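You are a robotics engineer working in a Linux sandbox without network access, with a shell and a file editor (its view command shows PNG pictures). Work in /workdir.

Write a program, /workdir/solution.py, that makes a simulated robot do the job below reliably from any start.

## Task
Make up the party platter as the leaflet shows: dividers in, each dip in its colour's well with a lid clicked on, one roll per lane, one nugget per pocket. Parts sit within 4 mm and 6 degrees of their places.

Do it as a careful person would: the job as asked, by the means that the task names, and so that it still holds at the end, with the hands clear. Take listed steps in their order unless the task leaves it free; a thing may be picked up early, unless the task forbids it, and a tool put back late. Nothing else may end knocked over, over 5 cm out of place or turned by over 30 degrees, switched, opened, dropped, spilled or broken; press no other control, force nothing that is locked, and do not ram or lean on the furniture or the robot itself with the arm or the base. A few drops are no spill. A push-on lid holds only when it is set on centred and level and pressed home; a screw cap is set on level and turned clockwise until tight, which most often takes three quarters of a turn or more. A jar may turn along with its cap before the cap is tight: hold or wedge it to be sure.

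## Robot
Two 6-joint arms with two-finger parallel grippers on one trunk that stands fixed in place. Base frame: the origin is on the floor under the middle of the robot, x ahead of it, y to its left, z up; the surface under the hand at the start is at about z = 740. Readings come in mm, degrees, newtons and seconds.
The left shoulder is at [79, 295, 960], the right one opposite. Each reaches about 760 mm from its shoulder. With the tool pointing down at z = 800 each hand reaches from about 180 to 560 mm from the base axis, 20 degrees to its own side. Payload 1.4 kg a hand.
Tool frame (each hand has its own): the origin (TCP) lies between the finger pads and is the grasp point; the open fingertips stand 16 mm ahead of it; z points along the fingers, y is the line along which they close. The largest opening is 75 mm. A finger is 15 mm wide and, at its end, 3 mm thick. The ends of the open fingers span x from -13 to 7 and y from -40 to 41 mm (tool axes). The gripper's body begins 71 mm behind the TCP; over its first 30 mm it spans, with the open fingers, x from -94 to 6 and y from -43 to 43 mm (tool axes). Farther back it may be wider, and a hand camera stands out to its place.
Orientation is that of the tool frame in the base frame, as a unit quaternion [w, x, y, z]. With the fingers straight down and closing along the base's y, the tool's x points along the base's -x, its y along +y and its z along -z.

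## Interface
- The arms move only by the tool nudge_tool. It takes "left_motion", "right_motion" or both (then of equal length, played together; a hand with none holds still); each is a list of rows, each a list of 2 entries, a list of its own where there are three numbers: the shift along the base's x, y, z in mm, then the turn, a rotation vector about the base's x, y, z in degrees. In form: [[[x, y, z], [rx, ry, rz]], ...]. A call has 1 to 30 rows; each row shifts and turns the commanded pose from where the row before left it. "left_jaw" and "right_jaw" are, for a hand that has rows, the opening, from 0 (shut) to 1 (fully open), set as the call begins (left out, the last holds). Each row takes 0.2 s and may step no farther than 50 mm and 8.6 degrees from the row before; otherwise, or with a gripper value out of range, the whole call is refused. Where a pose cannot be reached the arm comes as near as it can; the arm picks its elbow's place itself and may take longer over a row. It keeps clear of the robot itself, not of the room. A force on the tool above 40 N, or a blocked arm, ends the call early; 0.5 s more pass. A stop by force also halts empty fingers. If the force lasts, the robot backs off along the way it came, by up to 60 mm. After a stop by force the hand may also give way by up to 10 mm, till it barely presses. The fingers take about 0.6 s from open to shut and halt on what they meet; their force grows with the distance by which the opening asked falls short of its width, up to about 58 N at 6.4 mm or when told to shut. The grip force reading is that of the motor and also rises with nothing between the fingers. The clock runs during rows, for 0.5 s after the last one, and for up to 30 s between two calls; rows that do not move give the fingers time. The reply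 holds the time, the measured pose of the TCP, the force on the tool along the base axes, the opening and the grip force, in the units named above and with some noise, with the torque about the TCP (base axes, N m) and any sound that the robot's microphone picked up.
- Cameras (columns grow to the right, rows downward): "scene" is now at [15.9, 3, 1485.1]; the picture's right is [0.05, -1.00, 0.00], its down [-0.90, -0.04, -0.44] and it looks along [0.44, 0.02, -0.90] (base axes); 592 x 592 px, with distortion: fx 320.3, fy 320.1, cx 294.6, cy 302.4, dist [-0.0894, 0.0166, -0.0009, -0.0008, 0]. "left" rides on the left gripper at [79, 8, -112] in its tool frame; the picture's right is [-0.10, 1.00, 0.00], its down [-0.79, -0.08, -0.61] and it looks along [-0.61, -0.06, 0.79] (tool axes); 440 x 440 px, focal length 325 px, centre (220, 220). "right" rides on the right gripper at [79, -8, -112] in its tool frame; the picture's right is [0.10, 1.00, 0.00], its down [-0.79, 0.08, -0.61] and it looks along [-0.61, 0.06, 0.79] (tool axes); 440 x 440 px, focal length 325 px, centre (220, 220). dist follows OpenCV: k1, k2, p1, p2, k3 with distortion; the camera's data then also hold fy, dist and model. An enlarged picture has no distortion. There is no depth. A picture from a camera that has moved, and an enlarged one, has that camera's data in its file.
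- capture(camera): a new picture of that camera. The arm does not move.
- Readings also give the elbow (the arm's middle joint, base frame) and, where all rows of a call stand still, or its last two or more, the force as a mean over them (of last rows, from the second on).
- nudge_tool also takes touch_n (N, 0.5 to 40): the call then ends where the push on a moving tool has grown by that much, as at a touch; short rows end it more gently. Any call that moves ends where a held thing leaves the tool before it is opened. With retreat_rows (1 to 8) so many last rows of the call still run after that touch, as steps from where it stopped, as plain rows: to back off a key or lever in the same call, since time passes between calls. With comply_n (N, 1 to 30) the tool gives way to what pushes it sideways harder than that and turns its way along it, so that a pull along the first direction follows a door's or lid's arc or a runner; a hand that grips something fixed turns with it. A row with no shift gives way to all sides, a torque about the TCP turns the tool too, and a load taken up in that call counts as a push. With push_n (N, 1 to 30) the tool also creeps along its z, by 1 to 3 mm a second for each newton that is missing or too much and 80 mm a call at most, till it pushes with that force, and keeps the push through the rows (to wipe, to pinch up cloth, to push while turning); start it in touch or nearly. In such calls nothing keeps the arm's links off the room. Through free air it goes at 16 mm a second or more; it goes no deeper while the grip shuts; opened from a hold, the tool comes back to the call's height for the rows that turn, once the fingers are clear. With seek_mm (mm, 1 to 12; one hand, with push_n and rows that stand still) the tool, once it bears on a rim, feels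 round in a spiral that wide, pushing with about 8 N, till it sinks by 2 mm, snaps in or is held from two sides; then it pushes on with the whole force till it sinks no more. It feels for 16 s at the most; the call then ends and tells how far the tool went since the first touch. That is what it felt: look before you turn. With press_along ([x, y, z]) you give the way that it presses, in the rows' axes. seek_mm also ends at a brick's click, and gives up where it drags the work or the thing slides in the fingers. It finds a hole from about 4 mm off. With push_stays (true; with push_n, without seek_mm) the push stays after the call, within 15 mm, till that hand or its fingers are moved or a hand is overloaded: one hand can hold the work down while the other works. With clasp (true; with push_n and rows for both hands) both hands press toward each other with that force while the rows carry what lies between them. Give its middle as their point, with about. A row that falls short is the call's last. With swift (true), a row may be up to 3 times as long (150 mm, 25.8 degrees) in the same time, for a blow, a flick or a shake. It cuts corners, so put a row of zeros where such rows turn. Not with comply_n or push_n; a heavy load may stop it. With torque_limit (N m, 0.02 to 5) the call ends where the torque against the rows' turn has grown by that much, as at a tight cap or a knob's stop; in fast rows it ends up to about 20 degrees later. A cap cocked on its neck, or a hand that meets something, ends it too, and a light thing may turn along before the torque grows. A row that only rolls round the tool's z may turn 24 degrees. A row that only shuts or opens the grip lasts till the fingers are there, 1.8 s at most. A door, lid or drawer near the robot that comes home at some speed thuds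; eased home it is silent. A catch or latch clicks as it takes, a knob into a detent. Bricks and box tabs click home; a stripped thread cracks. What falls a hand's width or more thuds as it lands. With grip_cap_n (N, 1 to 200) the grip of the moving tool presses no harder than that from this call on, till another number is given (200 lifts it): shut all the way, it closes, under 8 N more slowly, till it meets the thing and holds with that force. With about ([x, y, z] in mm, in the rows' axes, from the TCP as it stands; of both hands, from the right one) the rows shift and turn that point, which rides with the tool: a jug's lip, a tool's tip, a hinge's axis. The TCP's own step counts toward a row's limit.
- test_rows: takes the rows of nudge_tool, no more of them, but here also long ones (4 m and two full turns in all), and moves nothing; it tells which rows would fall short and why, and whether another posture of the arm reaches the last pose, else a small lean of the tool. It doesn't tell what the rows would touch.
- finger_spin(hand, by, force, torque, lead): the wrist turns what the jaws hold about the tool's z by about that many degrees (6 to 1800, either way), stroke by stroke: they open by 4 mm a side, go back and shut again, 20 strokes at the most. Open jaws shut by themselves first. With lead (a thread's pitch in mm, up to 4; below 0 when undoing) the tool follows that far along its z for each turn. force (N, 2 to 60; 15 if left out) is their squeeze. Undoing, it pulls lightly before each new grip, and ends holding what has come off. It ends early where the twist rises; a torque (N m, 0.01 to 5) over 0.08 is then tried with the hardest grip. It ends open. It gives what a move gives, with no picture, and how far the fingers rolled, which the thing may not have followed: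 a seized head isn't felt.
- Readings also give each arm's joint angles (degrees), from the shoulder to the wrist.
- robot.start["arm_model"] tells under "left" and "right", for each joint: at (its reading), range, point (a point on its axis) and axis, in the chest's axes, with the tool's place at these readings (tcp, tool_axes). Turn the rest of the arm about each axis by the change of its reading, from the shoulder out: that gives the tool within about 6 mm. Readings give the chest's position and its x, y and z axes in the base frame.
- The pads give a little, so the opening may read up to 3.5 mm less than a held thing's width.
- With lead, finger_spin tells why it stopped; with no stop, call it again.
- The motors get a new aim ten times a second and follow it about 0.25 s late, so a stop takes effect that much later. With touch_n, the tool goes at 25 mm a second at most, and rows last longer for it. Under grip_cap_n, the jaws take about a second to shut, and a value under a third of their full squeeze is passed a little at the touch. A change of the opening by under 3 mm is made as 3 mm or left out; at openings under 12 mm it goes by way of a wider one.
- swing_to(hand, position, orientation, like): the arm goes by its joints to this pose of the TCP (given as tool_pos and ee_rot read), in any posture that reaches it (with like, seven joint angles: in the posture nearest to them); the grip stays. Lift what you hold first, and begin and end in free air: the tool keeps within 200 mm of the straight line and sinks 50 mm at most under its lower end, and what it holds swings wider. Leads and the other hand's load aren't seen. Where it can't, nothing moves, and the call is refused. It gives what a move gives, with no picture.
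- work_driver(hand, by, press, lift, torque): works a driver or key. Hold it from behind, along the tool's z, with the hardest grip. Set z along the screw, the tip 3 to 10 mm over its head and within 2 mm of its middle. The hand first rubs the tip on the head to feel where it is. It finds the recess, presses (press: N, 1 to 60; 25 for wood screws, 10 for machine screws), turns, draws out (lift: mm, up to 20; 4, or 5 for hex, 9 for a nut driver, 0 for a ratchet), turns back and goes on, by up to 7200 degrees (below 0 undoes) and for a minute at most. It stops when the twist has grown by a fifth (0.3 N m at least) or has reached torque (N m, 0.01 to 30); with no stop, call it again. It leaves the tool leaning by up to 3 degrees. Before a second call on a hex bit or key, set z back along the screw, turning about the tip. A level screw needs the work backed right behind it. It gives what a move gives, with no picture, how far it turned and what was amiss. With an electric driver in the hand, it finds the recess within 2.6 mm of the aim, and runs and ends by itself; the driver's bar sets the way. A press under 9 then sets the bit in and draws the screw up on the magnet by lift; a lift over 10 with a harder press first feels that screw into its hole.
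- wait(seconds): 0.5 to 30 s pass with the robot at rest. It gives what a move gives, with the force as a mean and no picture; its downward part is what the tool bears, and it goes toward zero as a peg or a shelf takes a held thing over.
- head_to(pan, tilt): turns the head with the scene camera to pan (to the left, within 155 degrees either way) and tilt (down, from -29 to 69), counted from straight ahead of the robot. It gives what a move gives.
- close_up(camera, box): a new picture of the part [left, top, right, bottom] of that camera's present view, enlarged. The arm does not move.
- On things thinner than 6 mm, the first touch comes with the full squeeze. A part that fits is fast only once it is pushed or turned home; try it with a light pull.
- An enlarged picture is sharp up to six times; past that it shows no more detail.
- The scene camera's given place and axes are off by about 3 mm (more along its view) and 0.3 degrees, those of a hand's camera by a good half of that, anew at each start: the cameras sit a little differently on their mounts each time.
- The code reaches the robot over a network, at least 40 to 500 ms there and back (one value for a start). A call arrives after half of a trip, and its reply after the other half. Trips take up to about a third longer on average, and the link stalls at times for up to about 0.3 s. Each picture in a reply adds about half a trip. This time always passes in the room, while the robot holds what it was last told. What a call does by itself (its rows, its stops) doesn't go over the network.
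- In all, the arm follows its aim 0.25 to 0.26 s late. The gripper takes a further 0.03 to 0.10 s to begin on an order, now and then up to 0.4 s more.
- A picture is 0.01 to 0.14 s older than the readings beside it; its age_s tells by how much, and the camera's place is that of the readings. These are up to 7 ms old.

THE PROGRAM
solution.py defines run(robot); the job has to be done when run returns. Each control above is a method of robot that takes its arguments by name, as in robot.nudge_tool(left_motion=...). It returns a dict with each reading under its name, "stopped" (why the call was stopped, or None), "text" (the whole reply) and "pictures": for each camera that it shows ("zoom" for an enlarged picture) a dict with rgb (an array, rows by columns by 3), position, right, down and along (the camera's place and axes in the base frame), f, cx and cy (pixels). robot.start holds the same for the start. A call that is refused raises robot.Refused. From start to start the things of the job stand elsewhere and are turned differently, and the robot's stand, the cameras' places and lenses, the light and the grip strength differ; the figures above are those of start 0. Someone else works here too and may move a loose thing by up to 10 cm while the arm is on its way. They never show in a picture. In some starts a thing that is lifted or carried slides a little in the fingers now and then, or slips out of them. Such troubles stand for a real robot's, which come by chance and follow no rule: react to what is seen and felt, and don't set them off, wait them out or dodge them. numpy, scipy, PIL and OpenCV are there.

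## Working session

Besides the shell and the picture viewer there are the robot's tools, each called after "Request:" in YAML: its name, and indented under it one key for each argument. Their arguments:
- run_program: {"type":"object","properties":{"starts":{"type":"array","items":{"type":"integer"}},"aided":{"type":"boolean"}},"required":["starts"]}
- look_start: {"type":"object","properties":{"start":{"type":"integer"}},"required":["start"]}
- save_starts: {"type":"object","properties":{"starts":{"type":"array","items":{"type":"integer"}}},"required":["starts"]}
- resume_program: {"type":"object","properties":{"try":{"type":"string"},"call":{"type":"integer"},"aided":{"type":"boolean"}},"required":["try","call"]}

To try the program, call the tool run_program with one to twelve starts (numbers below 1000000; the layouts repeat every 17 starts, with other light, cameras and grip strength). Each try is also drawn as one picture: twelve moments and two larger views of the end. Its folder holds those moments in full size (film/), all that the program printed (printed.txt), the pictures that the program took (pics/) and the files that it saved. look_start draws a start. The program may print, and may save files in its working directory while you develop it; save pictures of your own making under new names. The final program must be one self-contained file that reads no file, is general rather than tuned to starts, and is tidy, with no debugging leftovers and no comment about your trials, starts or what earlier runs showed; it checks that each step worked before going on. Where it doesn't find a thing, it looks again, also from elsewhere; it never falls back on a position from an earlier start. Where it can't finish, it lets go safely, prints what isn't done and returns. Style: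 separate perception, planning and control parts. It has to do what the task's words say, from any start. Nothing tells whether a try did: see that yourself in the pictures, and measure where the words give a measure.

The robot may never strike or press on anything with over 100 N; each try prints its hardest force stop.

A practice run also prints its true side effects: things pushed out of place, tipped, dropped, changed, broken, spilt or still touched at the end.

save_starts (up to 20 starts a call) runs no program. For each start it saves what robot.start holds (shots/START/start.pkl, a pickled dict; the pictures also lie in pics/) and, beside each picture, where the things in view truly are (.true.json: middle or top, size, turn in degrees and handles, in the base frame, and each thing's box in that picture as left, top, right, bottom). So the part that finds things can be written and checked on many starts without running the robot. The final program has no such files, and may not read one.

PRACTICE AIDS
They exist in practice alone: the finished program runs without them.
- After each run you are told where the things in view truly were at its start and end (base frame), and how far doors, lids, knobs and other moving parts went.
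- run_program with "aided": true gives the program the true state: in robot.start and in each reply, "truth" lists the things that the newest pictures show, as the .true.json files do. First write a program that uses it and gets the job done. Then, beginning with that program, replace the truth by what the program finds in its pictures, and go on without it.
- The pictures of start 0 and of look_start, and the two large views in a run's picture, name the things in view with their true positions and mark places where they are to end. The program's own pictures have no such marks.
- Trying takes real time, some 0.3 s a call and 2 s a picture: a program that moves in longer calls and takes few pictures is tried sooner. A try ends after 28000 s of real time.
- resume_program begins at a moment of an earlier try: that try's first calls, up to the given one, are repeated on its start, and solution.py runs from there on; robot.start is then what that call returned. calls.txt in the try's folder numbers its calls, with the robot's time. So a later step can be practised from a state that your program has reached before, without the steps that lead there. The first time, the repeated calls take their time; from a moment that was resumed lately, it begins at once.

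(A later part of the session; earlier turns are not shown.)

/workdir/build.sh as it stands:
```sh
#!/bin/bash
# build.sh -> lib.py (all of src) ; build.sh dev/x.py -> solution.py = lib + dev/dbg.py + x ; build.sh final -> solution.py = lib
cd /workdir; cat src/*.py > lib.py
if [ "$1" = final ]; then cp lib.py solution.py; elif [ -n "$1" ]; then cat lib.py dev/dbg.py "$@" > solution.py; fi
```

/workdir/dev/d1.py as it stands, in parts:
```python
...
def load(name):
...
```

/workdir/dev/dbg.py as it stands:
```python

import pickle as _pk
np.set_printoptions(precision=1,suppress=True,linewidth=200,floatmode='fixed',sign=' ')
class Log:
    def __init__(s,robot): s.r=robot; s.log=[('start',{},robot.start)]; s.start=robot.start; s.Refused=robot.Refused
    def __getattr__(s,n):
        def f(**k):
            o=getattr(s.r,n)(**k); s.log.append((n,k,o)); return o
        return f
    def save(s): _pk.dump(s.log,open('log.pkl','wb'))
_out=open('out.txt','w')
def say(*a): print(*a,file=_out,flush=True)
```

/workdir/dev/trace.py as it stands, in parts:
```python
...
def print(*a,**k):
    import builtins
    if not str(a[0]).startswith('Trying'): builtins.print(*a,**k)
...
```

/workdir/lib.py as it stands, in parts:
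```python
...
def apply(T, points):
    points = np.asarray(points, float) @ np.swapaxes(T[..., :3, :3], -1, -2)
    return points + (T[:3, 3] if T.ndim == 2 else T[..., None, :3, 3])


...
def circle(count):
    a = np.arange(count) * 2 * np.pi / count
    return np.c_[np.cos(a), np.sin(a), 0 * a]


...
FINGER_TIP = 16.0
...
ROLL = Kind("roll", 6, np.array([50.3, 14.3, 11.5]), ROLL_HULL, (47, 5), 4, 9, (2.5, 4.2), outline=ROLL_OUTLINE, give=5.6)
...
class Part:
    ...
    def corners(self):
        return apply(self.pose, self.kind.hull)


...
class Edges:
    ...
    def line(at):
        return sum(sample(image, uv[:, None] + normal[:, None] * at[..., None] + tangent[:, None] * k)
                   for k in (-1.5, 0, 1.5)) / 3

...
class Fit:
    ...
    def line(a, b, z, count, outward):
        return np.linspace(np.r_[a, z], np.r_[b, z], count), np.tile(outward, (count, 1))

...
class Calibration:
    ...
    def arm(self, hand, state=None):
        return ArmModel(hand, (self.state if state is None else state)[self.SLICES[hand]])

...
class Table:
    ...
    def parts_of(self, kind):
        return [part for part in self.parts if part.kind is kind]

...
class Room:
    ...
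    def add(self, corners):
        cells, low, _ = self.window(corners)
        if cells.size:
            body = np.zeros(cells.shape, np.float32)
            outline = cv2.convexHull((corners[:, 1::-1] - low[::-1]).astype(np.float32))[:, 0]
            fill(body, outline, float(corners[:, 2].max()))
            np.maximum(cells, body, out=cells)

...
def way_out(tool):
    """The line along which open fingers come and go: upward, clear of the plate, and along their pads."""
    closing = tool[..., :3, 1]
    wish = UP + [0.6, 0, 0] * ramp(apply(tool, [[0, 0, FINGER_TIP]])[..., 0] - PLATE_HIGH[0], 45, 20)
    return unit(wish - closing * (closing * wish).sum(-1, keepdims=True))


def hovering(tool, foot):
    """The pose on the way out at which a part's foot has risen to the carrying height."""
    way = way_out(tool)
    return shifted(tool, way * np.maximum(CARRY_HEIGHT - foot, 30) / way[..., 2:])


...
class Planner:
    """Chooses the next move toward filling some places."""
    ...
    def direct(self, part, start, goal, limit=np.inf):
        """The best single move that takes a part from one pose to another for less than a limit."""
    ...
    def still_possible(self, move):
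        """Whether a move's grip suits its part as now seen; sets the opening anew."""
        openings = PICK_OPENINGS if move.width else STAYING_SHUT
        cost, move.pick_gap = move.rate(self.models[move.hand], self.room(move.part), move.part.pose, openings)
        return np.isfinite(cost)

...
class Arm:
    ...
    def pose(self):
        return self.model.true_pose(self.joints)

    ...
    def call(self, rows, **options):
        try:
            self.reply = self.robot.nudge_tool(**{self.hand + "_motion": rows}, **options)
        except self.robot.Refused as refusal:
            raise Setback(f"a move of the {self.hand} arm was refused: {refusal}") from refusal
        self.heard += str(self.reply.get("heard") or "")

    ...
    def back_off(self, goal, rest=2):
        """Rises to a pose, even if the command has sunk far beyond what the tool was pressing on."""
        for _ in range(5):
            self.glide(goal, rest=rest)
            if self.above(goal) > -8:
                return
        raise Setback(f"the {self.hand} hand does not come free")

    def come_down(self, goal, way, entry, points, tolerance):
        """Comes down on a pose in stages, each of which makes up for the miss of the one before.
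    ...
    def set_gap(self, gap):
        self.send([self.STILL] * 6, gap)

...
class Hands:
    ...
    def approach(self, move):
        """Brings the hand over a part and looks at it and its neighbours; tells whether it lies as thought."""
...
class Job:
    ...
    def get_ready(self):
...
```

```bash
cd /workdir; cat > dev/x3a.py <<'E'
import glob,sys,numpy as np,collections
n=collections.Counter(); ev=collections.Counter(); F=collections.defaultdict(list)
for d in sorted(glob.glob('/workdir/runs/%s*'%sys.argv[1])):
    rows=[l.split() for l in open(d+'/out.txt') if l.startswith('R')]
    for k in sorted({r[1] for r in rows}):
        rs=[r for r in rows if r[1]==k]; g0=np.array([float(r[-3])+float(r[-2])/1.6 for r in rs]); base=np.median(g0[:3]); s=''; first=True
        for i,r in enumerate(rs):
            if first: n[r[3]]+=1; F[r[3]].append(float(r[-2]))
            n[r[3],'all']+=1
            if g0[i]<base-1.5 and np.median(g0[i:i+3])<base-1.5:
                new=np.median(g0[i:i+5]); s+=' | #%d %s from %s: %s (prev %s %s) ->%.1f'%(i,r[3],r[4],' '.join(r[5:]),rs[i-1][3],'/'.join(rs[i-1][-3:-1]),new); base=new; ev[r[3],'all']+=1; ev[r[3]]+=first; first=False
        print(d[-7:],k,len(rs),'%.1f'%np.median(g0[:3]),s)
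for w in F: print(w,ev[w],'/',n[w],' all',ev[w,'all'],'/',n[w,'all'],np.percentile(F[w],[0,2,10,25,50,75,90,98,100]))
E
python3 dev/x3a.py 031
```

```text
start24 1 150 26.9  | #43 1>3 from 38.9: 27.0 1.2 0 19.2 5.8 0 (prev 2 24.0/3.6) ->23.6 | #64 1>3 from 35.9: 17.5 6.8 0 17.7 6.4 0 (prev 1 22.8/1.6) ->21.4
start24 2 150 27.2  | #9 1.5 from 39.8: 17.9 5.3 0 (prev 1>3 17.3/13.5) ->21.2 | #61 1.5 from 37.2: 18.5 1.7 0 (prev 1.5 16.3/5.7) ->19.4
start24 3 74 27.4  | #11 1>3 from 40.0: 25.3 2.0 0 21.4 6.5 0 (prev 1.5 24.0/3.2) ->25.2 | #56 1>3 from 33.3: 23.6 1.9 0 19.7 5.9 0 (prev 1>3 20.4/7.4) ->23.3 | #65 1>3 from 36.4: 15.5 1.1 0 16.3 6.0 0 (prev 4 21.4/2.5) ->19.9
start24 4 124 27.6  | #10 1>3 from 39.8: 26.9 1.2 0 20.2 1.1 0 (prev 2 23.6/4.6) ->24.6 | #25 1>3 from 33.8: 17.3 21.5 0 17.9 7.0 0 (prev 1 22.8/1.9) ->21.5 | #73 1.5 from 34.7: 19.0 1.5 0 (prev 1 18.7/2.1) ->19.9 | #112 1.5 from 32.6: 17.0 1.4 0 (prev 1>3 14.6/7.1) ->18.2
start24 5 118 26.7  | #30 1 from 34.2: 18.5 4.7 0 (prev 1.5 17.7/18.2) ->21.4 | #60 1.5 from 37.6: 16.3 5.7 0 (prev 1>3 16.5/6.4) ->20.0 | #102 2 from 38.9: 17.3 1.8 0 (prev 1>3 17.0/2.6) ->18.6 | #117 1 from 34.0: 13.9 3.3 0 (prev 1.5 17.0/1.5) ->16.0
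start24 6 58 27.0  | #24 1>3 from 36.4: 24.8 1.9 0 20.7 7.4 0 (prev 2 22.4/5.8) ->24.8 | #31 4 from 39.8: 20.1 3.0 0 (prev 1>3 17.9/21.6) ->22.3 | #50 1 from 36.7: 15.1 0.9 0 (prev 2 16.8/6.4) ->18.4 | #57 4 from 37.4: 12.4 6.4 0 (prev 1>3 14.5/5.5) ->16.4
start35 1 150 27.1  | #17 1.5 from 37.6: 22.0 2.3 0 (prev 1>3 20.5/19.6) ->23.2 | #40 1>3 from 35.7: 17.5 5.8 0 17.5 5.8 0 (prev 1.5 19.8/4.4) ->21.1 | #110 4 from 35.7: 17.5 2.3 0 (prev 1>3 16.0/6.9) ->19.4
start35 2 79 26.4  | #22 1 from 33.1: 19.4 8.1 0 (prev 2 23.2/4.7) ->23.4 | #29 1.5 from 38.4: 20.5 1.5 0 (prev 4 18.2/6.4) ->21.7 | #44 1>3 from 33.8: 21.7 0.1 0 15.2 4.5 0 (prev 1>3 18.6/5.5) ->19.1 | #67 2 from 31.9: 16.3 2.0 0 (prev 2 16.0/2.8) ->17.6
start35 3 130 27.5  | #16 1>3 from 33.8: 23.6 3.6 0 23.6 3.7 0 (prev 1 23.9/3.4) ->25.9 | #58 4 from 33.8: 20.9 5.4 0 (prev 1>3 20.5/6.6) ->24.6 | #63 1 from 38.8: 19.8 4.7 0 (prev 1>3 18.6/11.0) ->22.1 | #71 1>3 from 38.8: 16.0 14.8 0 16.3 6.9 0 (prev 4 19.0/3.1) ->19.6 | #104 1 from 38.8: 16.7 2.0 0 (prev 1.5 14.4/6.5) ->17.9 | #129 2 from 39.1: 12.9 3.7 0 (prev 1 16.0/3.0) ->15.2
start35 4 86 26.7  | #54 4 from 32.3: 23.2 3.2 0 (prev 4 21.3/7.4) ->21.9 | #63 1.5 from 33.8: 16.3 6.0 0 (prev 1>3 19.8/2.3) ->20.1
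start35 6 87 27.5  | #9 1>3 from 36.9: 27.0 0.6 0 20.5 7.3 0 (prev 4 24.7/3.0) ->24.9 | #18 2 from 38.4: 20.1 3.7 0 (prev 1>3 19.4/6.5) ->23.3 | #37 1.5 from 38.8: 19.4 3.6 0 (prev 1 19.8/3.5) ->21.7 | #54 1 from 37.2: 19.4 1.2 0 (prev 2 19.4/1.8) ->20.1 | #82 2 from 39.1: 16.0 2.6 0 (prev 1>3 14.4/6.8) ->17.8
start36 1 44 26.9  | #18 1.5 from 36.5: 19.8 4.4 0 (prev 1.5 25.6/2.0) ->23.6 | #35 1>3 from 33.6: 18.6 0.9 0 15.4 6.9 0 (prev 1>3 15.4/16.4) ->18.9
start36 2 150 27.0  | #23 2 from 38.4: 23.7 2.4 0 (prev 1>3 20.5/8.5) ->24.6 | #72 1>3 from 37.4: 22.7 1.7 0 17.9 6.7 0 (prev 1>3 22.4/2.6) ->21.8 | #92 4 from 38.4: 18.2 3.2 0 (prev 4 16.6/8.6) ->20.3 | #131 4 from 38.7: 17.3 2.4 0 (prev 1 15.7/6.6) ->19.2
start36 3 150 26.8  | #97 1>3 from 36.8: 25.0 1.5 0 20.8 5.6 0 (prev 1 25.6/0.7) ->24.6 | #109 1 from 37.8: 18.6 4.9 0 (prev 4 20.5/5.8) ->21.6 | #121 1.5 from 34.2: 18.6 1.7 0 (prev 1>3 16.3/7.6) ->19.8 | #139 1 from 37.8: 16.3 3.1 0 (prev 1.5 17.0/2.4) ->18.4
start36 5 150 27.0  | #43 1>3 from 34.9: 25.9 0.5 0 20.8 3.8 0 (prev 4 21.8/6.8) ->24.9 | #49 1.5 from 39.0: 19.8 3.9 0 (prev 1>3 19.2/6.8) ->22.9 | #114 1 from 34.6: 19.8 1.7 0 (prev 1>3 17.6/6.8) ->21.2
start36 6 58 26.9  | #11 1 from 39.0: 22.7 3.7 0 (prev 2 23.0/4.2) ->25.0 | #36 1.5 from 32.6: 21.1 2.2 0 (prev 1>3 17.9/15.1) ->21.2
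start44 1 150 26.6  | #59 1 from 35.4: 22.2 4.0 0 (prev 4 20.4/8.7) ->23.9 | #65 1 from 36.9: 21.0 2.1 0 (prev 1>3 18.9/6.8) ->22.3 | #98 1.5 from 34.2: 18.0 4.0 0 (prev 4 17.1/6.6) ->20.5
start44 3 115 26.8  | #50 1.5 from 33.6: 23.1 3.2 0 (prev 1>3 21.6/6.2) ->25.1 | #109 1>3 from 33.6: 24.0 1.2 0 17.7 4.8 0 (prev 2 22.8/1.7) ->19.9
start44 4 89 27.0  | #4 1.5 from 36.6: 22.2 5.0 0 (prev 1>3 22.8/7.1) ->25.1 | #49 1>3 from 38.1: 22.2 1.2 0 17.7 7.6 0 (prev 1>3 18.6/10.6) ->21.8 | #66 1>3 from 39.3: 18.9 2.6 0 18.9 1.7 0 (prev 1.5 17.4/5.1) ->20.5 | #72 1>3 from 33.0: 19.5 1.5 0 14.7 5.7 0 (prev 2 18.9/1.5) ->18.9
start44 5 150 27.9  | #17 1.5 from 34.2: 24.0 3.7 0 (prev 4 22.2/7.8) ->26.3 | #69 4 from 36.3: 19.5 5.9 0 (prev 1.5 23.4/3.3) ->22.6 | #73 4 from 33.0: 17.1 6.1 0 (prev 4 17.1/7.4) ->20.9 | #121 2 from 38.7: 17.4 2.9 0 (prev 1>3 15.9/6.1) ->19.2
start44 6 150 27.2  | #12 1>3 from 39.3: 26.4 1.4 0 20.7 5.4 0 (prev 1.5 23.4/5.4) ->24.5 | #43 1>3 from 34.8: 22.2 1.8 0 18.3 6.4 0 (prev 1>3 18.9/6.8) ->22.3 | #92 1.5 from 34.8: 19.5 1.9 0 (prev 1.5 20.7/0.6) ->21.1
start50 1 150 27.2  | #23 1>3 from 37.0: 27.1 0.8 0 20.6 3.2 0 (prev 4 25.1/2.2) ->25.0 | #44 4 from 34.4: 19.3 2.9 0 (prev 1>3 17.6/18.5) ->21.3 | #69 1.5 from 37.5: 18.8 1.4 0 (prev 1.5 16.3/5.8) ->19.6
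start50 2 150 27.2  | #5 4 from 35.4: 23.4 2.3 0 (prev 1>3 21.4/16.8) ->25.5 | #15 2 from 33.1: 19.9 5.9 0 (prev 1>3 19.5/13.0) ->23.6 | #55 1.5 from 35.5: 19.3 3.9 0 (prev 4 18.4/6.5) ->22.1
start50 3 150 27.4  | #56 1>3 from 33.3: 21.9 10.7 0 21.3 5.3 0 (prev 1>3 24.3/3.6) ->25.0 | #63 1>3 from 37.4: 24.6 1.3 0 18.8 4.7 0 (prev 2 23.4/2.8) ->22.2 | #78 4 from 36.6: 16.3 6.8 0 (prev 4 17.6/5.7) ->20.5 | #136 2 from 33.3: 14.8 4.9 0 (prev 2 18.3/1.7) ->18.9
start50 4 150 26.9  | #38 1>3 from 38.4: 25.6 1.4 0 18.3 1.7 0 (prev 1>3 23.4/4.5) ->22.5 | #67 1 from 34.4: 16.3 6.9 0 (prev 4 17.2/8.5) ->19.8
start50 5 90 27.7  | #14 1.5 from 33.6: 22.1 1.9 0 (prev 1>3 19.6/17.6) ->23.4 | #35 1>3 from 38.2: 20.6 1.8 0 20.6 1.9 0 (prev 4 18.1/6.6) ->21.4 | #54 4 from 32.7: 15.4 6.5 0 (prev 1>3 14.8/14.4) ->19.0
start50 6 150 27.3  | #34 1>3 from 37.6: 21.1 5.4 0 21.4 5.1 0 (prev 4 25.6/3.1) ->25.1 | #48 1.5 from 33.8: 20.6 4.3 0 (prev 1>3 19.8/6.5) ->23.4 | #63 1.5 from 33.6: 18.3 4.5 0 (prev 1>3 16.9/13.9) ->21.3
4 2 / 148  all 13 / 627 [2.2   2.5   2.8   3.1   5.15  6.2   7.03  7.824 8.7  ]
1.5 7 / 193  all 23 / 734 [ 0.7    0.984  1.3    1.7    2.8    4.     4.7    5.7   18.2  ]
2 1 / 158  all 9 / 639 [1.1   1.2   1.57  1.9   3.8   4.775 5.5   6.5   6.9  ]
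1 4 / 142  all 14 / 659 [0.4   0.6   0.81  1.2   1.7   3.175 3.9   4.618 8.1  ]
1>3 13 / 135  all 29 / 593 [ 1.1    1.868  2.7    3.55   4.5    6.35   7.3   14.556 19.6  ]
```

```bash
cd /workdir; python3 - <<'E'
import pickle,glob
seen=set()
for f in sorted(glob.glob('runs/00*/log.pkl')):
    try: log=pickle.load(open(f,'rb'))
    except Exception as e: continue
    for i,(c,k,o) in enumerate(log):
        if c not in seen and c!='start':
            seen.add(c); print(f,c,list(o.keys())[:14], o.get('t'), log[i-1][2].get('t'))
import numpy as np
for d in sorted(glob.glob('runs/028*')):
    log=pickle.load(open(d+'/log.pkl','rb'))
    dt=[b[2]['t']-a[2]['t']-0.5-0.2*len(b[1].get('left_motion') or b[1].get('right_motion')) for a,b in zip(log,log[1:]) if a[0]==b[0]=='nudge_tool' and len(b[1])==1]
    print(d,np.percentile(dt,[10,50]).round(2))
E
```

```text
runs/003_start0/log.pkl nudge_tool ['stopped', 'text', 't', 'left_tool_pos', 'left_ee_rot', 'left_contact_force', 'left_ft_torque', 'left_finger_gap', 'left_finger_force', 'left_joint angles', 'left_elbow', 'right_tool_pos', 'right_ee_rot', 'right_contact_force'] 2.0 0.0
runs/003_start0/log.pkl capture ['stopped', 'text', 'taken', 'truth', 'pictures'] None 8.5
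runs/003_start0/log.pkl wait ['stopped', 'text', 't', 'left_tool_pos', 'left_ee_rot', 'left_contact_force', 'left_mean force', 'left_ft_torque', 'left_finger_gap', 'left_finger_force', 'left_joint angles', 'left_elbow', 'right_tool_pos', 'right_ee_rot'] 101.0 97.4
runs/004_start0/log.pkl close_up ['stopped', 'text', '3.74 times; it has an f, cx and cy of its own', 'pictures'] None None
runs/004_start0/log.pkl test_rows ['stopped', 'text', 'right hand would fall short', 'pictures'] None 69.4
runs/009_start17/log.pkl swing_to ['stopped', 'text', 't', 'left_tool_pos', 'left_ee_rot', 'left_contact_force', 'left_ft_torque', 'left_finger_gap', 'left_finger_force', 'left_joint angles', 'left_elbow', 'right_tool_pos', 'right_ee_rot', 'right_contact_force'] 119.8 118.9
runs/028_start24 [0.  0.1]
runs/028_start35 [-0.   0.1]
runs/028_start36 [0.1 0.2]
runs/028_start39 [0.3 0.4]
runs/028_start44 [0.1 0.1]
runs/028_start45 [0.4 0.4]
runs/028_start50 [0.1 0.1]
runs/028_start51 [0.3 0.4]
```

```bash
cd /workdir; cat > dev/x4.py <<'E'
def run(robot):
    job=Job(robot); job.get_ready(); T=job.table; H=job.hands
    used=[]; rng=np.random.default_rng(2); arm=job.arms['left']; sg=[1]
    def go(rows,gap,moving=False,**k):
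        if gap is not None: k[arm.hand+'_jaw']=gap/75
        t=arm.reply['t']; sg[0]*=-1
        arm.call([[[0,0,0],[0,0,0.06*sg[0]]]]*rows if moving else [arm.STILL]*rows,**k)
        return '%.1f:%.1f/%.1f%s'%(arm.reply['t']-t,arm.gap,arm.reply[arm.hand+'_finger_force'],'!' if arm.reply['stopped'] else '')
    for cap in (1,4,7,200):
        for n in (1,2,3):
            go(4,75,grip_cap_n=200); say('free',cap,n,go(n,0,True,grip_cap_n=cap),go(1,None,True),go(1,None,True),go(1,None,True))
    for k in range(5):
        P=Planner(T)
        ms=[m for m in (P.direct(p,p.pose,p.pose,9) for p in T.parts_of(ROLL) if p not in used) if m]
        if not ms: continue
        m=min(ms,key=lambda m:m.cost); used.append(m.part); arm=job.arms[m.hand]; part=m.part
        try:
            H.approach(m); Planner(T).still_possible(m)
            tool,tips=part.pose@m.grip,[[0,0,FINGER_TIP]]
            arm.set_gap(m.pick_gap)
            arm.come_down(tool,way_out(tool),part.corners[:,2].max()-apply(tool,tips)[0,2],tips,2)
            out=[]
            if k<3:
                a=(26.6,26.1,25.6)[k]
                for rep in range(70):
                    go(2,rng.uniform(31,40),grip_cap_n=200); out.append(go(6,a).split(':')[1])
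                say('pos',a,' '.join(out))
            else:
                for rep in range(15):
                    go(2,36,grip_cap_n=200)
                    say('course',k,go(1+rep%3,(24.5,0)[k-3],True,grip_cap_n=(200,2)[k-3]),go(1,None,True),go(1,None,True),go(1,None,True))
            go(5,m.pick_gap)
            arm.back_off(hovering(tool,part.corners[:,2].min()))
        except Setback as e: say('setback',e)
E
./build.sh dev/x4.py
```

```text
(no output)
```

Request:
run_program:
  starts: [35,24]
  aided: true

```text
start 35: the program ran to its end; ended at 1023 s after 728 calls; force stops 0; side effects: party roll1 broken; party roll2 broken; party roll3 broken; picture: runs/032_start35/film.png
truly, at the start (base frame, mm): party platter middle [409.0, -13.0, 755.0], turned -90.0 degrees; platter divider middle [445.0, -393.0, 767.0], turned -90.0 degrees; platter divider middle [445.0, -439.0, 767.0], turned -90.0 degrees; golden spring roll middle [294.0, 422.0, 760.0], turned 90.0 degrees; golden spring roll middle [342.0, 377.0, 760.0], turned -91.0 degrees; golden spring roll middle [400.0, 372.0, 760.0], turned -88.0 degrees; golden spring roll middle [458.0, 380.0, 760.0], turned -92.0 degrees; golden spring roll middle [516.0, 375.0, 760.0], turned -87.0 degrees; golden spring roll middle [595.0, 431.0, 760.0], turned 0.0 degrees; golden nugget middle [287.0, 238.0, 759.0], turned -84.0 degrees; golden nugget middle [401.0, 244.0, 759.0], turned -124.0 degrees; golden nugget middle [584.0, 375.0, 759.0], turned 2.0 degrees; golden nugget middle [461.0, 251.0, 759.0], turned -86.0 degrees; golden nugget middle [548.0, 245.0, 759.0], turned 143.0 degrees; golden nugget middle [753.0, 226.0, 751.0], turned 60.0 degrees; chilli dip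 cup middle [477.0, -246.0, 764.0], turned -152.0 degrees
truly, at the end (base frame, mm): party platter middle [409.0, -13.0, 755.0], turned -90.0 degrees; platter divider middle [445.0, -393.0, 767.0], turned -90.0 degrees; platter divider middle [445.0, -439.0, 767.0], turned -90.0 degrees; golden spring roll middle [294.0, 422.0, 760.0], turned 90.0 degrees; golden spring roll middle [341.0, 377.0, 760.0], turned -91.0 degrees; golden spring roll middle [401.0, 373.0, 760.0], turned -88.0 degrees; golden spring roll middle [458.0, 380.0, 760.0], turned -92.0 degrees; golden spring roll middle [516.0, 376.0, 760.0], turned -87.0 degrees; golden spring roll middle [595.0, 431.0, 760.0], turned 0.0 degrees; golden nugget middle [287.0, 238.0, 759.0], turned -84.0 degrees; golden nugget middle [401.0, 244.0, 759.0], turned -124.0 degrees; golden nugget middle [584.0, 375.0, 759.0], turned 2.0 degrees; golden nugget middle [461.0, 251.0, 759.0], turned -86.0 degrees; golden nugget middle [548.0, 245.0, 759.0], turned 143.0 degrees; golden nugget middle [753.0, 226.0, 751.0], turned 60.0 degrees; chilli dip cup middle [477.0, -246.0, 764.0], turned -152.0 degrees

start 24: the program ran to its end; ended at 1045 s after 729 calls; force stops 0; side effects: party roll0 broken; party roll1 broken; party roll2 broken; party roll3 broken; picture: runs/032_start24/film.png
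truly, at the start (base frame, mm): party platter middle [463.0, -53.0, 755.0], turned -91.0 degrees; platter divider middle [445.0, -443.0, 767.0], turned -90.0 degrees; platter divider middle [445.0, -489.0, 767.0], turned -90.0 degrees; golden spring roll middle [293.0, 340.0, 760.0], turned -88.0 degrees; golden spring roll middle [351.0, 346.0, 760.0], turned -93.0 degrees; golden spring roll middle [409.0, 339.0, 760.0], turned -90.0 degrees; golden spring roll middle [467.0, 344.0, 760.0], turned -94.0 degrees; golden spring roll middle [539.0, 376.0, 760.0], turned 96.0 degrees; golden nugget middle [292.0, 209.0, 759.0], turned -86.0 degrees; golden nugget middle [350.0, 217.0, 759.0], turned -97.0 degrees; golden nugget middle [408.0, 208.0, 759.0], turned 91.0 degrees; golden nugget middle [468.0, 200.0, 759.0], turned 89.0 degrees; golden nugget middle [524.0, 207.0, 759.0], turned 85.0 degrees; golden nugget middle [598.0, 230.0, 759.0], turned 11.0 degrees; chilli dip cup middle [435.0, -289.0, 764.0], turned -90.0 degrees; plum dip cup middle [340.0, -289.0, 764.0], turned -90.0 degrees
truly, at the end (base frame, mm): party platter middle [463.0, -53.0, 755.0], turned -91.0 degrees; platter divider middle [445.0, -443.0, 767.0], turned -90.0 degrees; platter divider middle [445.0, -489.0, 767.0], turned -90.0 degrees; golden spring roll middle [292.0, 340.0, 760.0], turned -88.0 degrees; golden spring roll middle [352.0, 346.0, 760.0], turned -93.0 degrees; golden spring roll middle [408.0, 339.0, 760.0], turned -89.0 degrees; golden spring roll middle [468.0, 345.0, 760.0], turned -94.0 degrees; golden spring roll middle [537.0, 374.0, 760.0], turned 96.0 degrees; golden spring roll middle [627.0, 332.0, 757.0], turned 151.0 degrees; golden nugget middle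 [292.0, 209.0, 759.0], turned -86.0 degrees; golden nugget middle [350.0, 217.0, 759.0], turned -97.0 degrees; golden nugget middle [408.0, 208.0, 759.0], turned 91.0 degrees; golden nugget middle [468.0, 200.0, 759.0], turned 89.0 degrees; golden nugget middle [524.0, 207.0, 759.0], turned 85.0 degrees; golden nugget middle [598.0, 230.0, 759.0], turned 11.0 degrees; chilli dip cup middle [435.0, -289.0, 764.0], turned -90.0 degrees
```

```bash
cd /workdir; for d in runs/032*; do echo $d; cat $d/out.txt; done
```

```text
runs/032_start24
free 1 1 0.8:64.9/0.1 0.8:53.0/0.1 0.8:41.0/0.0 0.7:29.2/0.2
free 1 2 1.0:62.7/0.0 0.8:52.9/0.0 0.8:40.8/0.1 0.8:28.7/0.1
free 1 3 1.2:59.7/0.1 0.9:46.6/0.1 0.8:34.7/0.0 0.8:22.6/0.0
free 4 1 1.4:57.0/0.0 0.8:45.1/0.1 0.8:33.0/0.0 0.8:21.1/0.2
free 4 2 1.1:61.9/0.1 1.2:43.7/0.0 0.8:31.6/0.0 0.8:19.7/0.1
free 4 3 1.3:57.0/0.0 0.7:45.1/0.1 0.8:35.4/0.1 0.8:23.3/0.0
free 7 1 1.3:56.8/0.0 0.7:44.9/0.3 0.8:33.3/0.0 0.9:20.7/0.1
free 7 2 0.9:62.4/0.1 0.8:50.3/0.0 0.8:41.0/0.0 0.9:25.8/0.1
free 7 3 1.1:60.2/0.2 0.8:49.0/0.0 0.8:38.9/0.1 0.9:24.0/0.1
free 200 1 1.3:0.0/44.7 0.7:0.0/44.1 0.8:0.0/44.6 0.8:0.0/44.2
free 200 2 1.5:0.0/44.4 0.7:0.0/44.7 0.8:0.0/44.6 0.8:0.0/44.3
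free 200 3 1.2:0.0/44.3 0.7:0.0/44.3 0.8:0.0/44.8 0.8:0.0/44.4
pos 26.6 25.2/2.9 26.5/0.9 26.5/0.7! 26.5/0.0 26.5/0.0 26.5/0.0 26.5/0.0 26.5/0.0 26.5/0.1 26.5/0.1 26.5/0.1 26.5/0.1 26.5/0.1 26.5/0.1 26.5/0.0 26.5/0.0 26.5/0.0 26.5/0.1 26.5/0.0 26.5/0.0 26.5/0.0 26.5/0.0 26.5/0.1 26.5/0.0 26.5/0.1 26.5/0.1 26.5/0.1 26.5/0.0 26.5/0.1 26.5/0.1 26.5/0.1 26.5/0.0 26.5/0.1 26.5/0.1 26.5/0.1 26.5/0.0 26.5/0.1 26.5/0.2 26.5/0.1 26.5/0.1 26.5/0.0 26.5/0.0 26.5/0.0 26.5/0.1 26.5/0.1 26.5/0.0 26.5/0.0 26.5/0.1 26.5/0.1 26.5/0.0 26.5/0.0 26.5/0.0 26.5/0.1 26.5/0.0 26.5/0.0 26.5/0.1 26.5/0.0 26.5/0.0 26.5/0.0 26.5/0.0 26.5/0.0 26.5/0.1 26.5/0.1 26.5/0.2 26.5/0.0 26.5/0.0 26.5/0.0 26.5/0.0 26.5/0.0 26.5/0.1
pos 26.1 24.8/3.0 26.2/2.0! 25.5/2.0! 25.8/0.0 25.8/0.1 25.8/0.0 25.8/0.0 25.8/0.0 25.8/0.0 25.8/0.1 25.8/0.1 25.8/0.0 25.8/0.1 25.8/0.0 25.8/0.0 25.8/0.0 25.8/0.0 25.8/0.1 25.8/0.1 25.8/0.0 25.8/0.0 25.8/0.0 25.8/0.0 25.8/0.0 25.8/0.1 25.8/0.1 25.8/0.1 25.8/0.1 25.8/0.1 25.8/0.1 25.8/0.1 25.8/0.1 25.8/0.1 25.8/0.1 25.8/0.0 25.8/0.1 25.8/0.1 25.8/0.0 25.8/0.0 25.8/0.0 25.8/0.0 25.8/0.0 25.8/0.0 25.8/0.0 25.8/0.1 25.8/0.1 25.8/0.1 25.8/0.1 25.8/0.2 25.8/0.0 25.8/0.1 25.8/0.1 25.8/0.0 25.8/0.0 25.8/0.1 25.8/0.0 25.8/0.0 25.8/0.1 25.8/0.0 25.8/0.1 25.8/0.0 25.8/0.1 25.8/0.0 25.8/0.0 25.8/0.1 25.8/0.1 25.8/0.0 25.8/0.0 25.8/0.0 25.8/0.1
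pos 25.6 24.5/3.3! 25.5/0.0! 25.5/0.1 25.5/0.0 25.5/0.1 25.5/0.3 25.5/0.1 25.5/0.1 25.5/0.0 25.5/0.1 25.5/0.1 25.5/0.2 25.5/0.0 25.5/0.1 25.5/0.0 25.5/0.0 25.5/0.1 25.5/0.1 25.5/0.1 25.5/0.0 25.5/0.2 25.5/0.1 25.5/0.0 25.5/0.1 25.5/0.0 25.5/0.1 25.5/0.0 25.5/0.0 25.5/0.1 25.5/0.1 25.5/0.0 25.5/0.0 25.5/0.1 25.5/0.2 25.5/0.1 25.5/0.0 25.5/0.1 25.5/0.0 25.5/0.1 25.5/0.1 25.5/0.0 25.5/0.1 25.5/0.0 25.5/0.1 25.5/0.0 25.5/0.0 25.5/0.1 25.5/0.1 25.5/0.1 25.5/0.0 25.5/0.0 25.5/0.0 25.5/0.0 25.5/0.1 25.5/0.1 25.5/0.1 25.5/0.1 25.5/0.0 25.5/0.1 25.5/0.0 25.5/0.1 25.5/0.1 25.5/0.0 25.5/0.2 25.5/0.0 25.5/0.0 25.5/0.1 25.5/0.0 25.5/0.1 25.5/0.0
course 3 1.0:24.0/3.9! 0.7:24.0/4.5 0.8:24.0/5.6 0.8:24.0/4.5
course 3 1.5:22.8/6.6 0.8:22.8/6.9 0.8:22.8/6.6 0.8:22.8/6.3
course 3 1.2:23.1/5.7 0.8:23.1/5.7 0.8:23.1/5.7 0.8:23.1/5.8
course 3 1.3:24.7/3.1 0.8:24.7/2.8 0.8:24.7/3.1 0.8:24.7/3.1
course 3 0.9:22.3/6.4 1.3:24.0/3.2 0.8:24.1/3.2 0.8:24.1/3.3
course 3 1.0:24.5/2.9! 0.8:24.5/2.9 0.8:24.5/2.6 0.8:24.5/2.6
course 3 1.7:24.0/3.6! 0.8:24.0/3.2 0.8:24.0/3.7 0.8:24.0/3.4
course 3 1.0:23.6/4.6! 0.8:23.6/4.4 0.8:23.6/4.7 0.8:23.6/4.5
course 3 1.0:23.8/4.0! 0.8:23.8/4.1 0.8:23.8/3.8 0.8:23.8/3.3
course 3 0.9:22.6/6.1! 1.2:24.7/0.0 0.8:24.7/0.0 0.8:24.7/0.1
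course 3 1.0:24.7/0.0 0.8:24.7/0.0 0.8:24.7/0.0 0.7:24.7/0.0
course 3 1.2:24.7/0.1 0.8:24.7/0.0 0.8:24.7/0.0 0.7:24.7/0.0
course 3 1.3:24.7/0.1 0.8:24.7/0.0 0.8:24.7/0.1 0.8:24.7/0.1
course 3 1.0:24.7/0.1 0.8:24.7/0.0 0.8:24.7/0.2 0.8:24.7/0.1
course 3 1.2:24.7/0.1 0.8:24.7/0.1 0.8:24.7/0.1 0.7:24.7/0.2
course 4 1.5:24.3/10.7 0.8:23.1/6.4 0.8:23.1/5.8 0.8:23.1/6.5
course 4 0.9:26.5/1.4 0.8:26.5/1.1 0.8:26.5/1.6 0.8:26.5/1.4
course 4 1.2:26.7/1.0 1.2:23.1/6.8 0.8:23.1/7.0 0.8:23.1/6.8
course 4 1.3:26.4/1.4 0.7:26.4/1.3 0.8:26.4/1.2 0.8:26.4/2.1
course 4 1.0:26.7/1.7 1.3:25.3/3.0 0.8:25.3/2.4 0.8:25.3/2.5
course 4 1.2:25.0/6.9 0.7:24.3/4.1 0.8:24.3/3.6 0.8:24.3/4.3
course 4 1.3:24.3/4.7 0.8:24.3/4.2 0.9:24.1/3.9 0.7:24.1/4.0
course 4 1.0:26.5/1.7 0.8:26.5/1.0 0.7:26.5/1.8 0.8:26.5/1.1
course 4 1.2:25.8/2.1 0.8:25.8/1.7 0.7:25.8/1.6 0.8:25.8/1.9
course 4 0.8:27.4/2.1 0.7:24.0/4.6 0.8:24.0/4.9 0.8:24.0/5.1
course 4 1.0:26.4/1.1 0.8:26.2/1.7 0.7:26.2/1.5 0.8:26.2/2.1
course 4 1.3:26.4/1.1 1.3:23.6/5.6 0.9:23.5/5.9 0.8:23.5/5.3
course 4 1.3:25.8/2.2 0.8:26.0/1.6 0.8:26.0/2.0 0.8:26.0/2.4
course 4 0.9:26.4/1.9 0.8:26.4/2.1 0.8:26.4/1.9 0.8:26.4/1.5
course 4 1.2:26.2/8.2 0.8:24.1/4.4 0.7:24.1/3.8 0.8:24.1/4.2
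runs/032_start35
free 1 1 1.4:55.9/0.1 0.8:44.1/0.0 0.8:31.9/0.1 0.8:20.1/0.1
free 1 2 1.0:63.1/0.0 1.0:47.9/0.1 0.7:36.1/0.1 0.9:23.9/0.1
free 1 3 1.2:58.5/0.0 0.7:46.7/0.0 0.8:37.6/0.0 0.8:25.5/0.0
free 4 1 1.3:57.0/0.1 0.8:45.2/0.1 0.8:33.1/0.1 0.8:21.3/0.0
free 4 2 1.1:60.0/0.0 0.7:49.8/0.1 0.8:39.1/0.1 0.8:27.0/0.1
free 4 3 1.2:58.9/0.0 0.8:46.7/0.1 1.2:28.9/0.0 0.8:16.7/0.1
free 7 1 1.3:57.0/0.1 1.0:42.2/0.1 0.8:30.0/0.0 0.8:17.9/0.1
free 7 2 1.0:60.0/0.0 0.8:49.8/0.1 0.9:36.1/0.1 0.9:20.9/0.1
free 7 3 1.3:57.0/0.1 0.8:44.8/0.1 0.8:33.1/0.0 0.8:20.9/0.1
free 200 1 1.2:0.0/42.9 0.8:0.0/42.1 0.8:0.0/42.2 0.7:0.0/42.7
free 200 2 1.0:0.0/41.9 0.7:0.0/42.6 0.8:0.0/42.6 0.8:0.0/42.2
free 200 3 1.1:0.0/39.0 0.8:0.0/37.6 0.8:0.0/37.8 0.7:0.0/38.6
pos 26.6 27.0/0.9! 27.0/0.8 25.5/2.3! 27.0/1.4! 27.0/0.1 27.0/0.0 27.0/0.1 27.0/0.0 27.0/0.1 27.0/0.1 27.0/0.1 27.0/0.1 27.0/0.2 27.0/0.0 27.0/0.0 27.0/0.0 27.0/0.0 27.0/0.1 27.0/0.0 27.0/0.0 27.0/0.0 27.0/0.0 27.0/0.1 27.0/0.1 27.0/0.0 27.0/0.1 27.0/0.0 27.0/0.0 27.0/0.1 27.0/0.1 27.0/0.1 27.0/0.0 27.0/0.0 27.0/0.0 27.0/0.1 27.0/0.0 27.0/0.0 27.0/0.1 27.0/0.0 27.0/0.0 27.0/0.0 27.0/0.1 27.0/0.0 27.0/0.1 27.0/0.1 27.0/0.0 27.0/0.1 27.0/0.1 27.0/0.2 27.0/0.0 27.0/0.1 27.0/0.1 27.0/0.1 27.0/0.0 27.0/0.0 27.0/0.1 27.0/0.1 27.0/0.1 27.0/0.0 27.0/0.0 27.0/0.1 27.0/0.0 27.0/0.1 27.0/0.1 27.0/0.0 27.0/0.0 27.0/0.1 27.0/0.1 27.0/0.0 27.0/0.0
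pos 26.1 26.2/1.5 25.1/2.7! 26.2/1.3 25.1/2.4! 24.7/2.9! 25.8/2.2! 26.2/1.7 24.7/3.1! 25.1/3.1! 26.2/2.0 25.1/2.7! 26.2/1.3! 25.8/0.2 25.8/0.0 25.8/0.1 25.8/0.0 25.8/0.1 25.8/0.2 25.8/0.0 25.8/0.0 25.8/0.1 25.8/0.1 25.8/0.2 25.8/0.0 25.8/0.1 25.8/0.0 25.8/0.0 25.8/0.1 25.8/0.0 25.8/0.0 25.8/0.1 25.8/0.1 25.8/0.0 25.8/0.1 25.8/0.0 25.8/0.2 25.8/0.0 25.8/0.0 25.8/0.0 25.8/0.1 25.8/0.0 25.8/0.1 25.8/0.0 25.8/0.2 25.8/0.0 25.8/0.1 25.8/0.0 25.8/0.0 25.8/0.1 25.8/0.0 25.8/0.1 25.8/0.1 25.8/0.2 25.8/0.0 25.8/0.1 25.8/0.1 25.8/0.1 25.8/0.0 25.8/0.1 25.8/0.0 25.8/0.1 25.8/0.1 25.8/0.0 25.8/0.0 25.8/0.1 25.8/0.0 25.8/0.1 25.8/0.1 25.8/0.0 25.8/0.0
pos 25.6 24.3/3.6! 25.8/1.8 23.9/4.4! 25.5/2.6! 25.8/2.0 24.3/3.6! 25.8/1.9! 23.9/4.3! 25.5/2.1! 25.8/1.9 25.1/2.8! 24.3/3.8 25.8/1.9 23.9/4.0! 25.5/2.1! 25.8/2.3 25.1/3.0! 25.1/3.4! 25.1/3.2! 25.5/2.0! 25.8/2.0 25.1/2.8! 24.7/3.2! 25.8/1.8 25.1/2.7! 25.5/2.8! 25.8/1.6 24.7/3.3! 25.8/0.0! 25.8/0.0 25.8/0.1 25.8/0.1 25.8/0.1 25.8/0.2 25.8/0.0 25.8/0.0 25.8/0.1 25.8/0.0 25.8/0.0 25.8/0.0 25.8/0.0 25.8/0.0 25.8/0.1 25.8/0.1 25.8/0.1 25.8/0.0 25.8/0.2 25.8/0.1 25.8/0.1 25.8/0.0 25.8/0.1 25.8/0.0 25.8/0.0 25.8/0.0 25.8/0.1 25.8/0.0 25.8/0.0 25.8/0.2 25.8/0.1 25.8/0.0 25.8/0.0 25.8/0.0 25.8/0.0 25.8/0.1 25.8/0.0 25.8/0.0 25.8/0.0 25.8/0.1 25.8/0.2 25.8/0.1
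course 3 1.1:24.7/3.4! 0.7:24.7/3.3 0.8:24.7/3.2 0.8:24.7/3.7
course 3 1.1:23.2/6.0! 0.8:23.2/5.8 0.8:23.2/6.0 0.7:23.2/6.1
course 3 1.1:24.7/4.2! 0.8:24.7/3.9 0.7:24.7/2.9 0.8:24.7/3.1
course 3 1.0:23.2/5.5! 0.8:23.2/5.6 0.8:23.2/5.7 0.7:23.2/5.6
course 3 1.0:25.1/2.7 0.7:25.1/2.4 0.8:25.1/3.1 0.7:25.1/3.2
course 3 1.0:23.9/4.6! 0.8:23.9/4.0 0.7:23.9/4.2 0.8:23.9/4.4
course 3 1.1:24.3/3.9! 0.8:24.3/3.4 0.8:24.3/3.5 0.7:24.3/3.9
course 3 1.0:24.7/2.9 0.7:24.7/3.1 0.8:24.7/2.8 0.8:24.7/2.6
course 3 1.1:23.6/4.5! 0.8:23.6/4.8 0.7:23.6/5.2 0.8:23.6/5.5
course 3 1.2:25.1/3.1 0.8:25.1/2.8 0.8:25.1/2.8 0.7:25.1/2.4
course 3 1.1:24.7/3.5! 0.7:24.7/3.4 0.8:24.7/3.3 0.8:24.7/3.3
course 3 1.1:23.2/5.2! 0.8:23.2/5.6 0.7:23.2/5.7 0.8:23.2/5.7
course 3 1.2:25.1/2.9 0.8:25.1/3.1 0.8:25.1/2.9 0.7:25.1/3.4
course 3 1.6:23.6/5.0! 0.8:23.6/5.2 0.7:23.6/4.9 0.8:23.6/5.0
course 3 1.1:22.0/6.8! 1.4:25.1/1.9 0.8:25.1/2.2 0.8:25.1/2.3
course 4 0.8:27.0/5.2 0.8:26.2/1.5 0.7:26.2/1.7 0.8:26.2/1.8
course 4 0.9:26.6/2.1 1.3:23.2/6.2 0.8:23.2/6.5 0.7:23.2/6.0
course 4 1.2:24.7/8.0 0.7:23.9/4.2 0.8:23.9/4.0 0.8:23.9/4.7
course 4 0.8:27.4/1.8 0.8:23.9/4.5 0.7:23.9/4.7 0.8:23.9/4.8
course 4 0.9:26.2/2.0 1.0:26.2/1.5 0.9:26.2/2.0 0.8:26.2/1.3
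course 4 1.2:25.1/8.1 0.7:24.3/4.1 0.8:24.3/3.5 0.8:24.3/4.3
course 4 0.8:27.4/4.0 0.8:26.6/1.2 0.7:26.6/0.8 0.8:26.6/1.1
course 4 0.9:27.0/1.4 1.3:23.2/6.2 0.8:23.2/5.8 0.8:23.2/6.3
course 4 1.2:25.5/6.1 0.8:23.9/4.7 0.7:23.9/4.1 0.8:23.9/4.0
course 4 1.2:26.2/1.2 0.8:26.2/1.5 0.8:26.2/1.6 0.7:26.2/1.1
course 4 1.0:26.6/2.0 1.3:25.5/3.3 0.8:25.5/2.4 0.8:25.5/2.6
course 4 1.1:26.6/1.3 0.8:26.6/1.5 0.7:26.6/1.6 0.8:26.6/1.5
course 4 1.3:25.8/1.5 0.7:25.8/1.6 0.8:25.8/1.9 0.8:25.8/1.5
course 4 1.0:26.2/1.8 0.8:26.2/1.8 0.7:26.2/1.6 0.8:26.2/1.0
course 4 1.4:25.5/0.4 0.8:23.2/6.6 0.8:23.2/6.3 0.7:23.2/6.4
```

```bash
cd /workdir; cat > dev/x3b.py <<'E'
import glob,sys,numpy as np,cv2
pts=[]
for d in sorted(glob.glob('/workdir/runs/031*')):
    rows=[l.split() for l in open(d+'/out.txt') if l.startswith('R')]
    for k in sorted({r[1] for r in rows}):
        rs=[r for r in rows if r[1]==k]; g0=np.array([float(r[-3])+float(r[-2])/1.6 for r in rs])
        for i,r in enumerate(rs):
            if i<3 or i>len(rs)-3: continue
            base=np.median(g0[max(0,i-5):i]); after=np.median(g0[i+1:i+4])
            pts.append((1 if r[3]=='1>3' else float(r[3]),float(r[4]),float(r[5]),float(r[6]),base,after,r[3]=='1>3'))
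P=np.array(pts); np.save('/workdir/tmp/x3.npy',P)
im=np.full((800,1200,3),255,np.uint8)
for j,c in enumerate((1,1.5,2,4)):
    Q=P[(P[:,0]==c)&(P[:,4]>20.5)]; ox,oy=(j%2)*600+30,(j//2)*400+30
    for y in range(0,9): cv2.line(im,(ox,oy+y*40),(ox+540,oy+y*40),(220,220,220)); cv2.putText(im,str(y),(ox-20,oy+y*40+4),0,.4,(0,0,0))
    for x in range(0,19,3): cv2.line(im,(ox+x*30,oy),(ox+x*30,oy+320),(220,220,220)); cv2.putText(im,str(x),(ox+x*30,oy+340),0,.4,(0,0,0))
    cv2.putText(im,'cap %g'%c,(ox,oy-10),0,.6,(0,0,0))
    for _,s,g,f,b,a,two in Q:
        bad=a<b-1.3 and not two
        cv2.circle(im,(int(ox+(s-b)*30),int(oy+(b-g)*40)),4 if bad else 2,(0,0,255) if bad else (160,80,0),-1)
cv2.imwrite('/workdir/tmp/a.png',im)
E
python3 dev/x3b.py
```

```text
(no output)
```

```bash
cd /workdir; ls; ls -la tmp/a.png; cat dev/x3b.py
```

```text
build.sh
dev
lib.py
mont.py
out.txt
pics
runs
shots
solution.py
src
start0
tmp
-rw-r--r-- 1 agent agent 83150 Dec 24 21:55 tmp/a.png
import glob,sys,numpy as np,cv2
pts=[]
for d in sorted(glob.glob('/workdir/runs/031*')):
    rows=[l.split() for l in open(d+'/out.txt') if l.startswith('R')]
    for k in sorted({r[1] for r in rows}):
        rs=[r for r in rows if r[1]==k]; g0=np.array([float(r[-3])+float(r[-2])/1.6 for r in rs])
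        for i,r in enumerate(rs):
            if i<3 or i>len(rs)-3: continue
            base=np.median(g0[max(0,i-5):i]); after=np.median(g0[i+1:i+4])
            pts.append((1 if r[3]=='1>3' else float(r[3]),float(r[4]),float(r[5]),float(r[6]),base,after,r[3]=='1>3'))
P=np.array(pts); np.save('/workdir/tmp/x3.npy',P)
im=np.full((800,1200,3),255,np.uint8)
for j,c in enumerate((1,1.5,2,4)):
    Q=P[(P[:,0]==c)&(P[:,4]>20.5)]; ox,oy=(j%2)*600+30,(j//2)*400+30
    for y in range(0,9): cv2.line(im,(ox,oy+y*40),(ox+540,oy+y*40),(220,220,220)); cv2.putText(im,str(y),(ox-20,oy+y*40+4),0,.4,(0,0,0))
    for x in range(0,19,3): cv2.line(im,(ox+x*30,oy),(ox+x*30,oy+320),(220,220,220)); cv2.putText(im,str(x),(ox+x*30,oy+340),0,.4,(0,0,0))
    cv2.putText(im,'cap %g'%c,(ox,oy-10),0,.6,(0,0,0))
    for _,s,g,f,b,a,two in Q:
        bad=a<b-1.3 and not two
        cv2.circle(im,(int(ox+(s-b)*30),int(oy+(b-g)*40)),4 if bad else 2,(0,0,255) if bad else (160,80,0),-1)
cv2.imwrite('/workdir/tmp/a.png',im)
```

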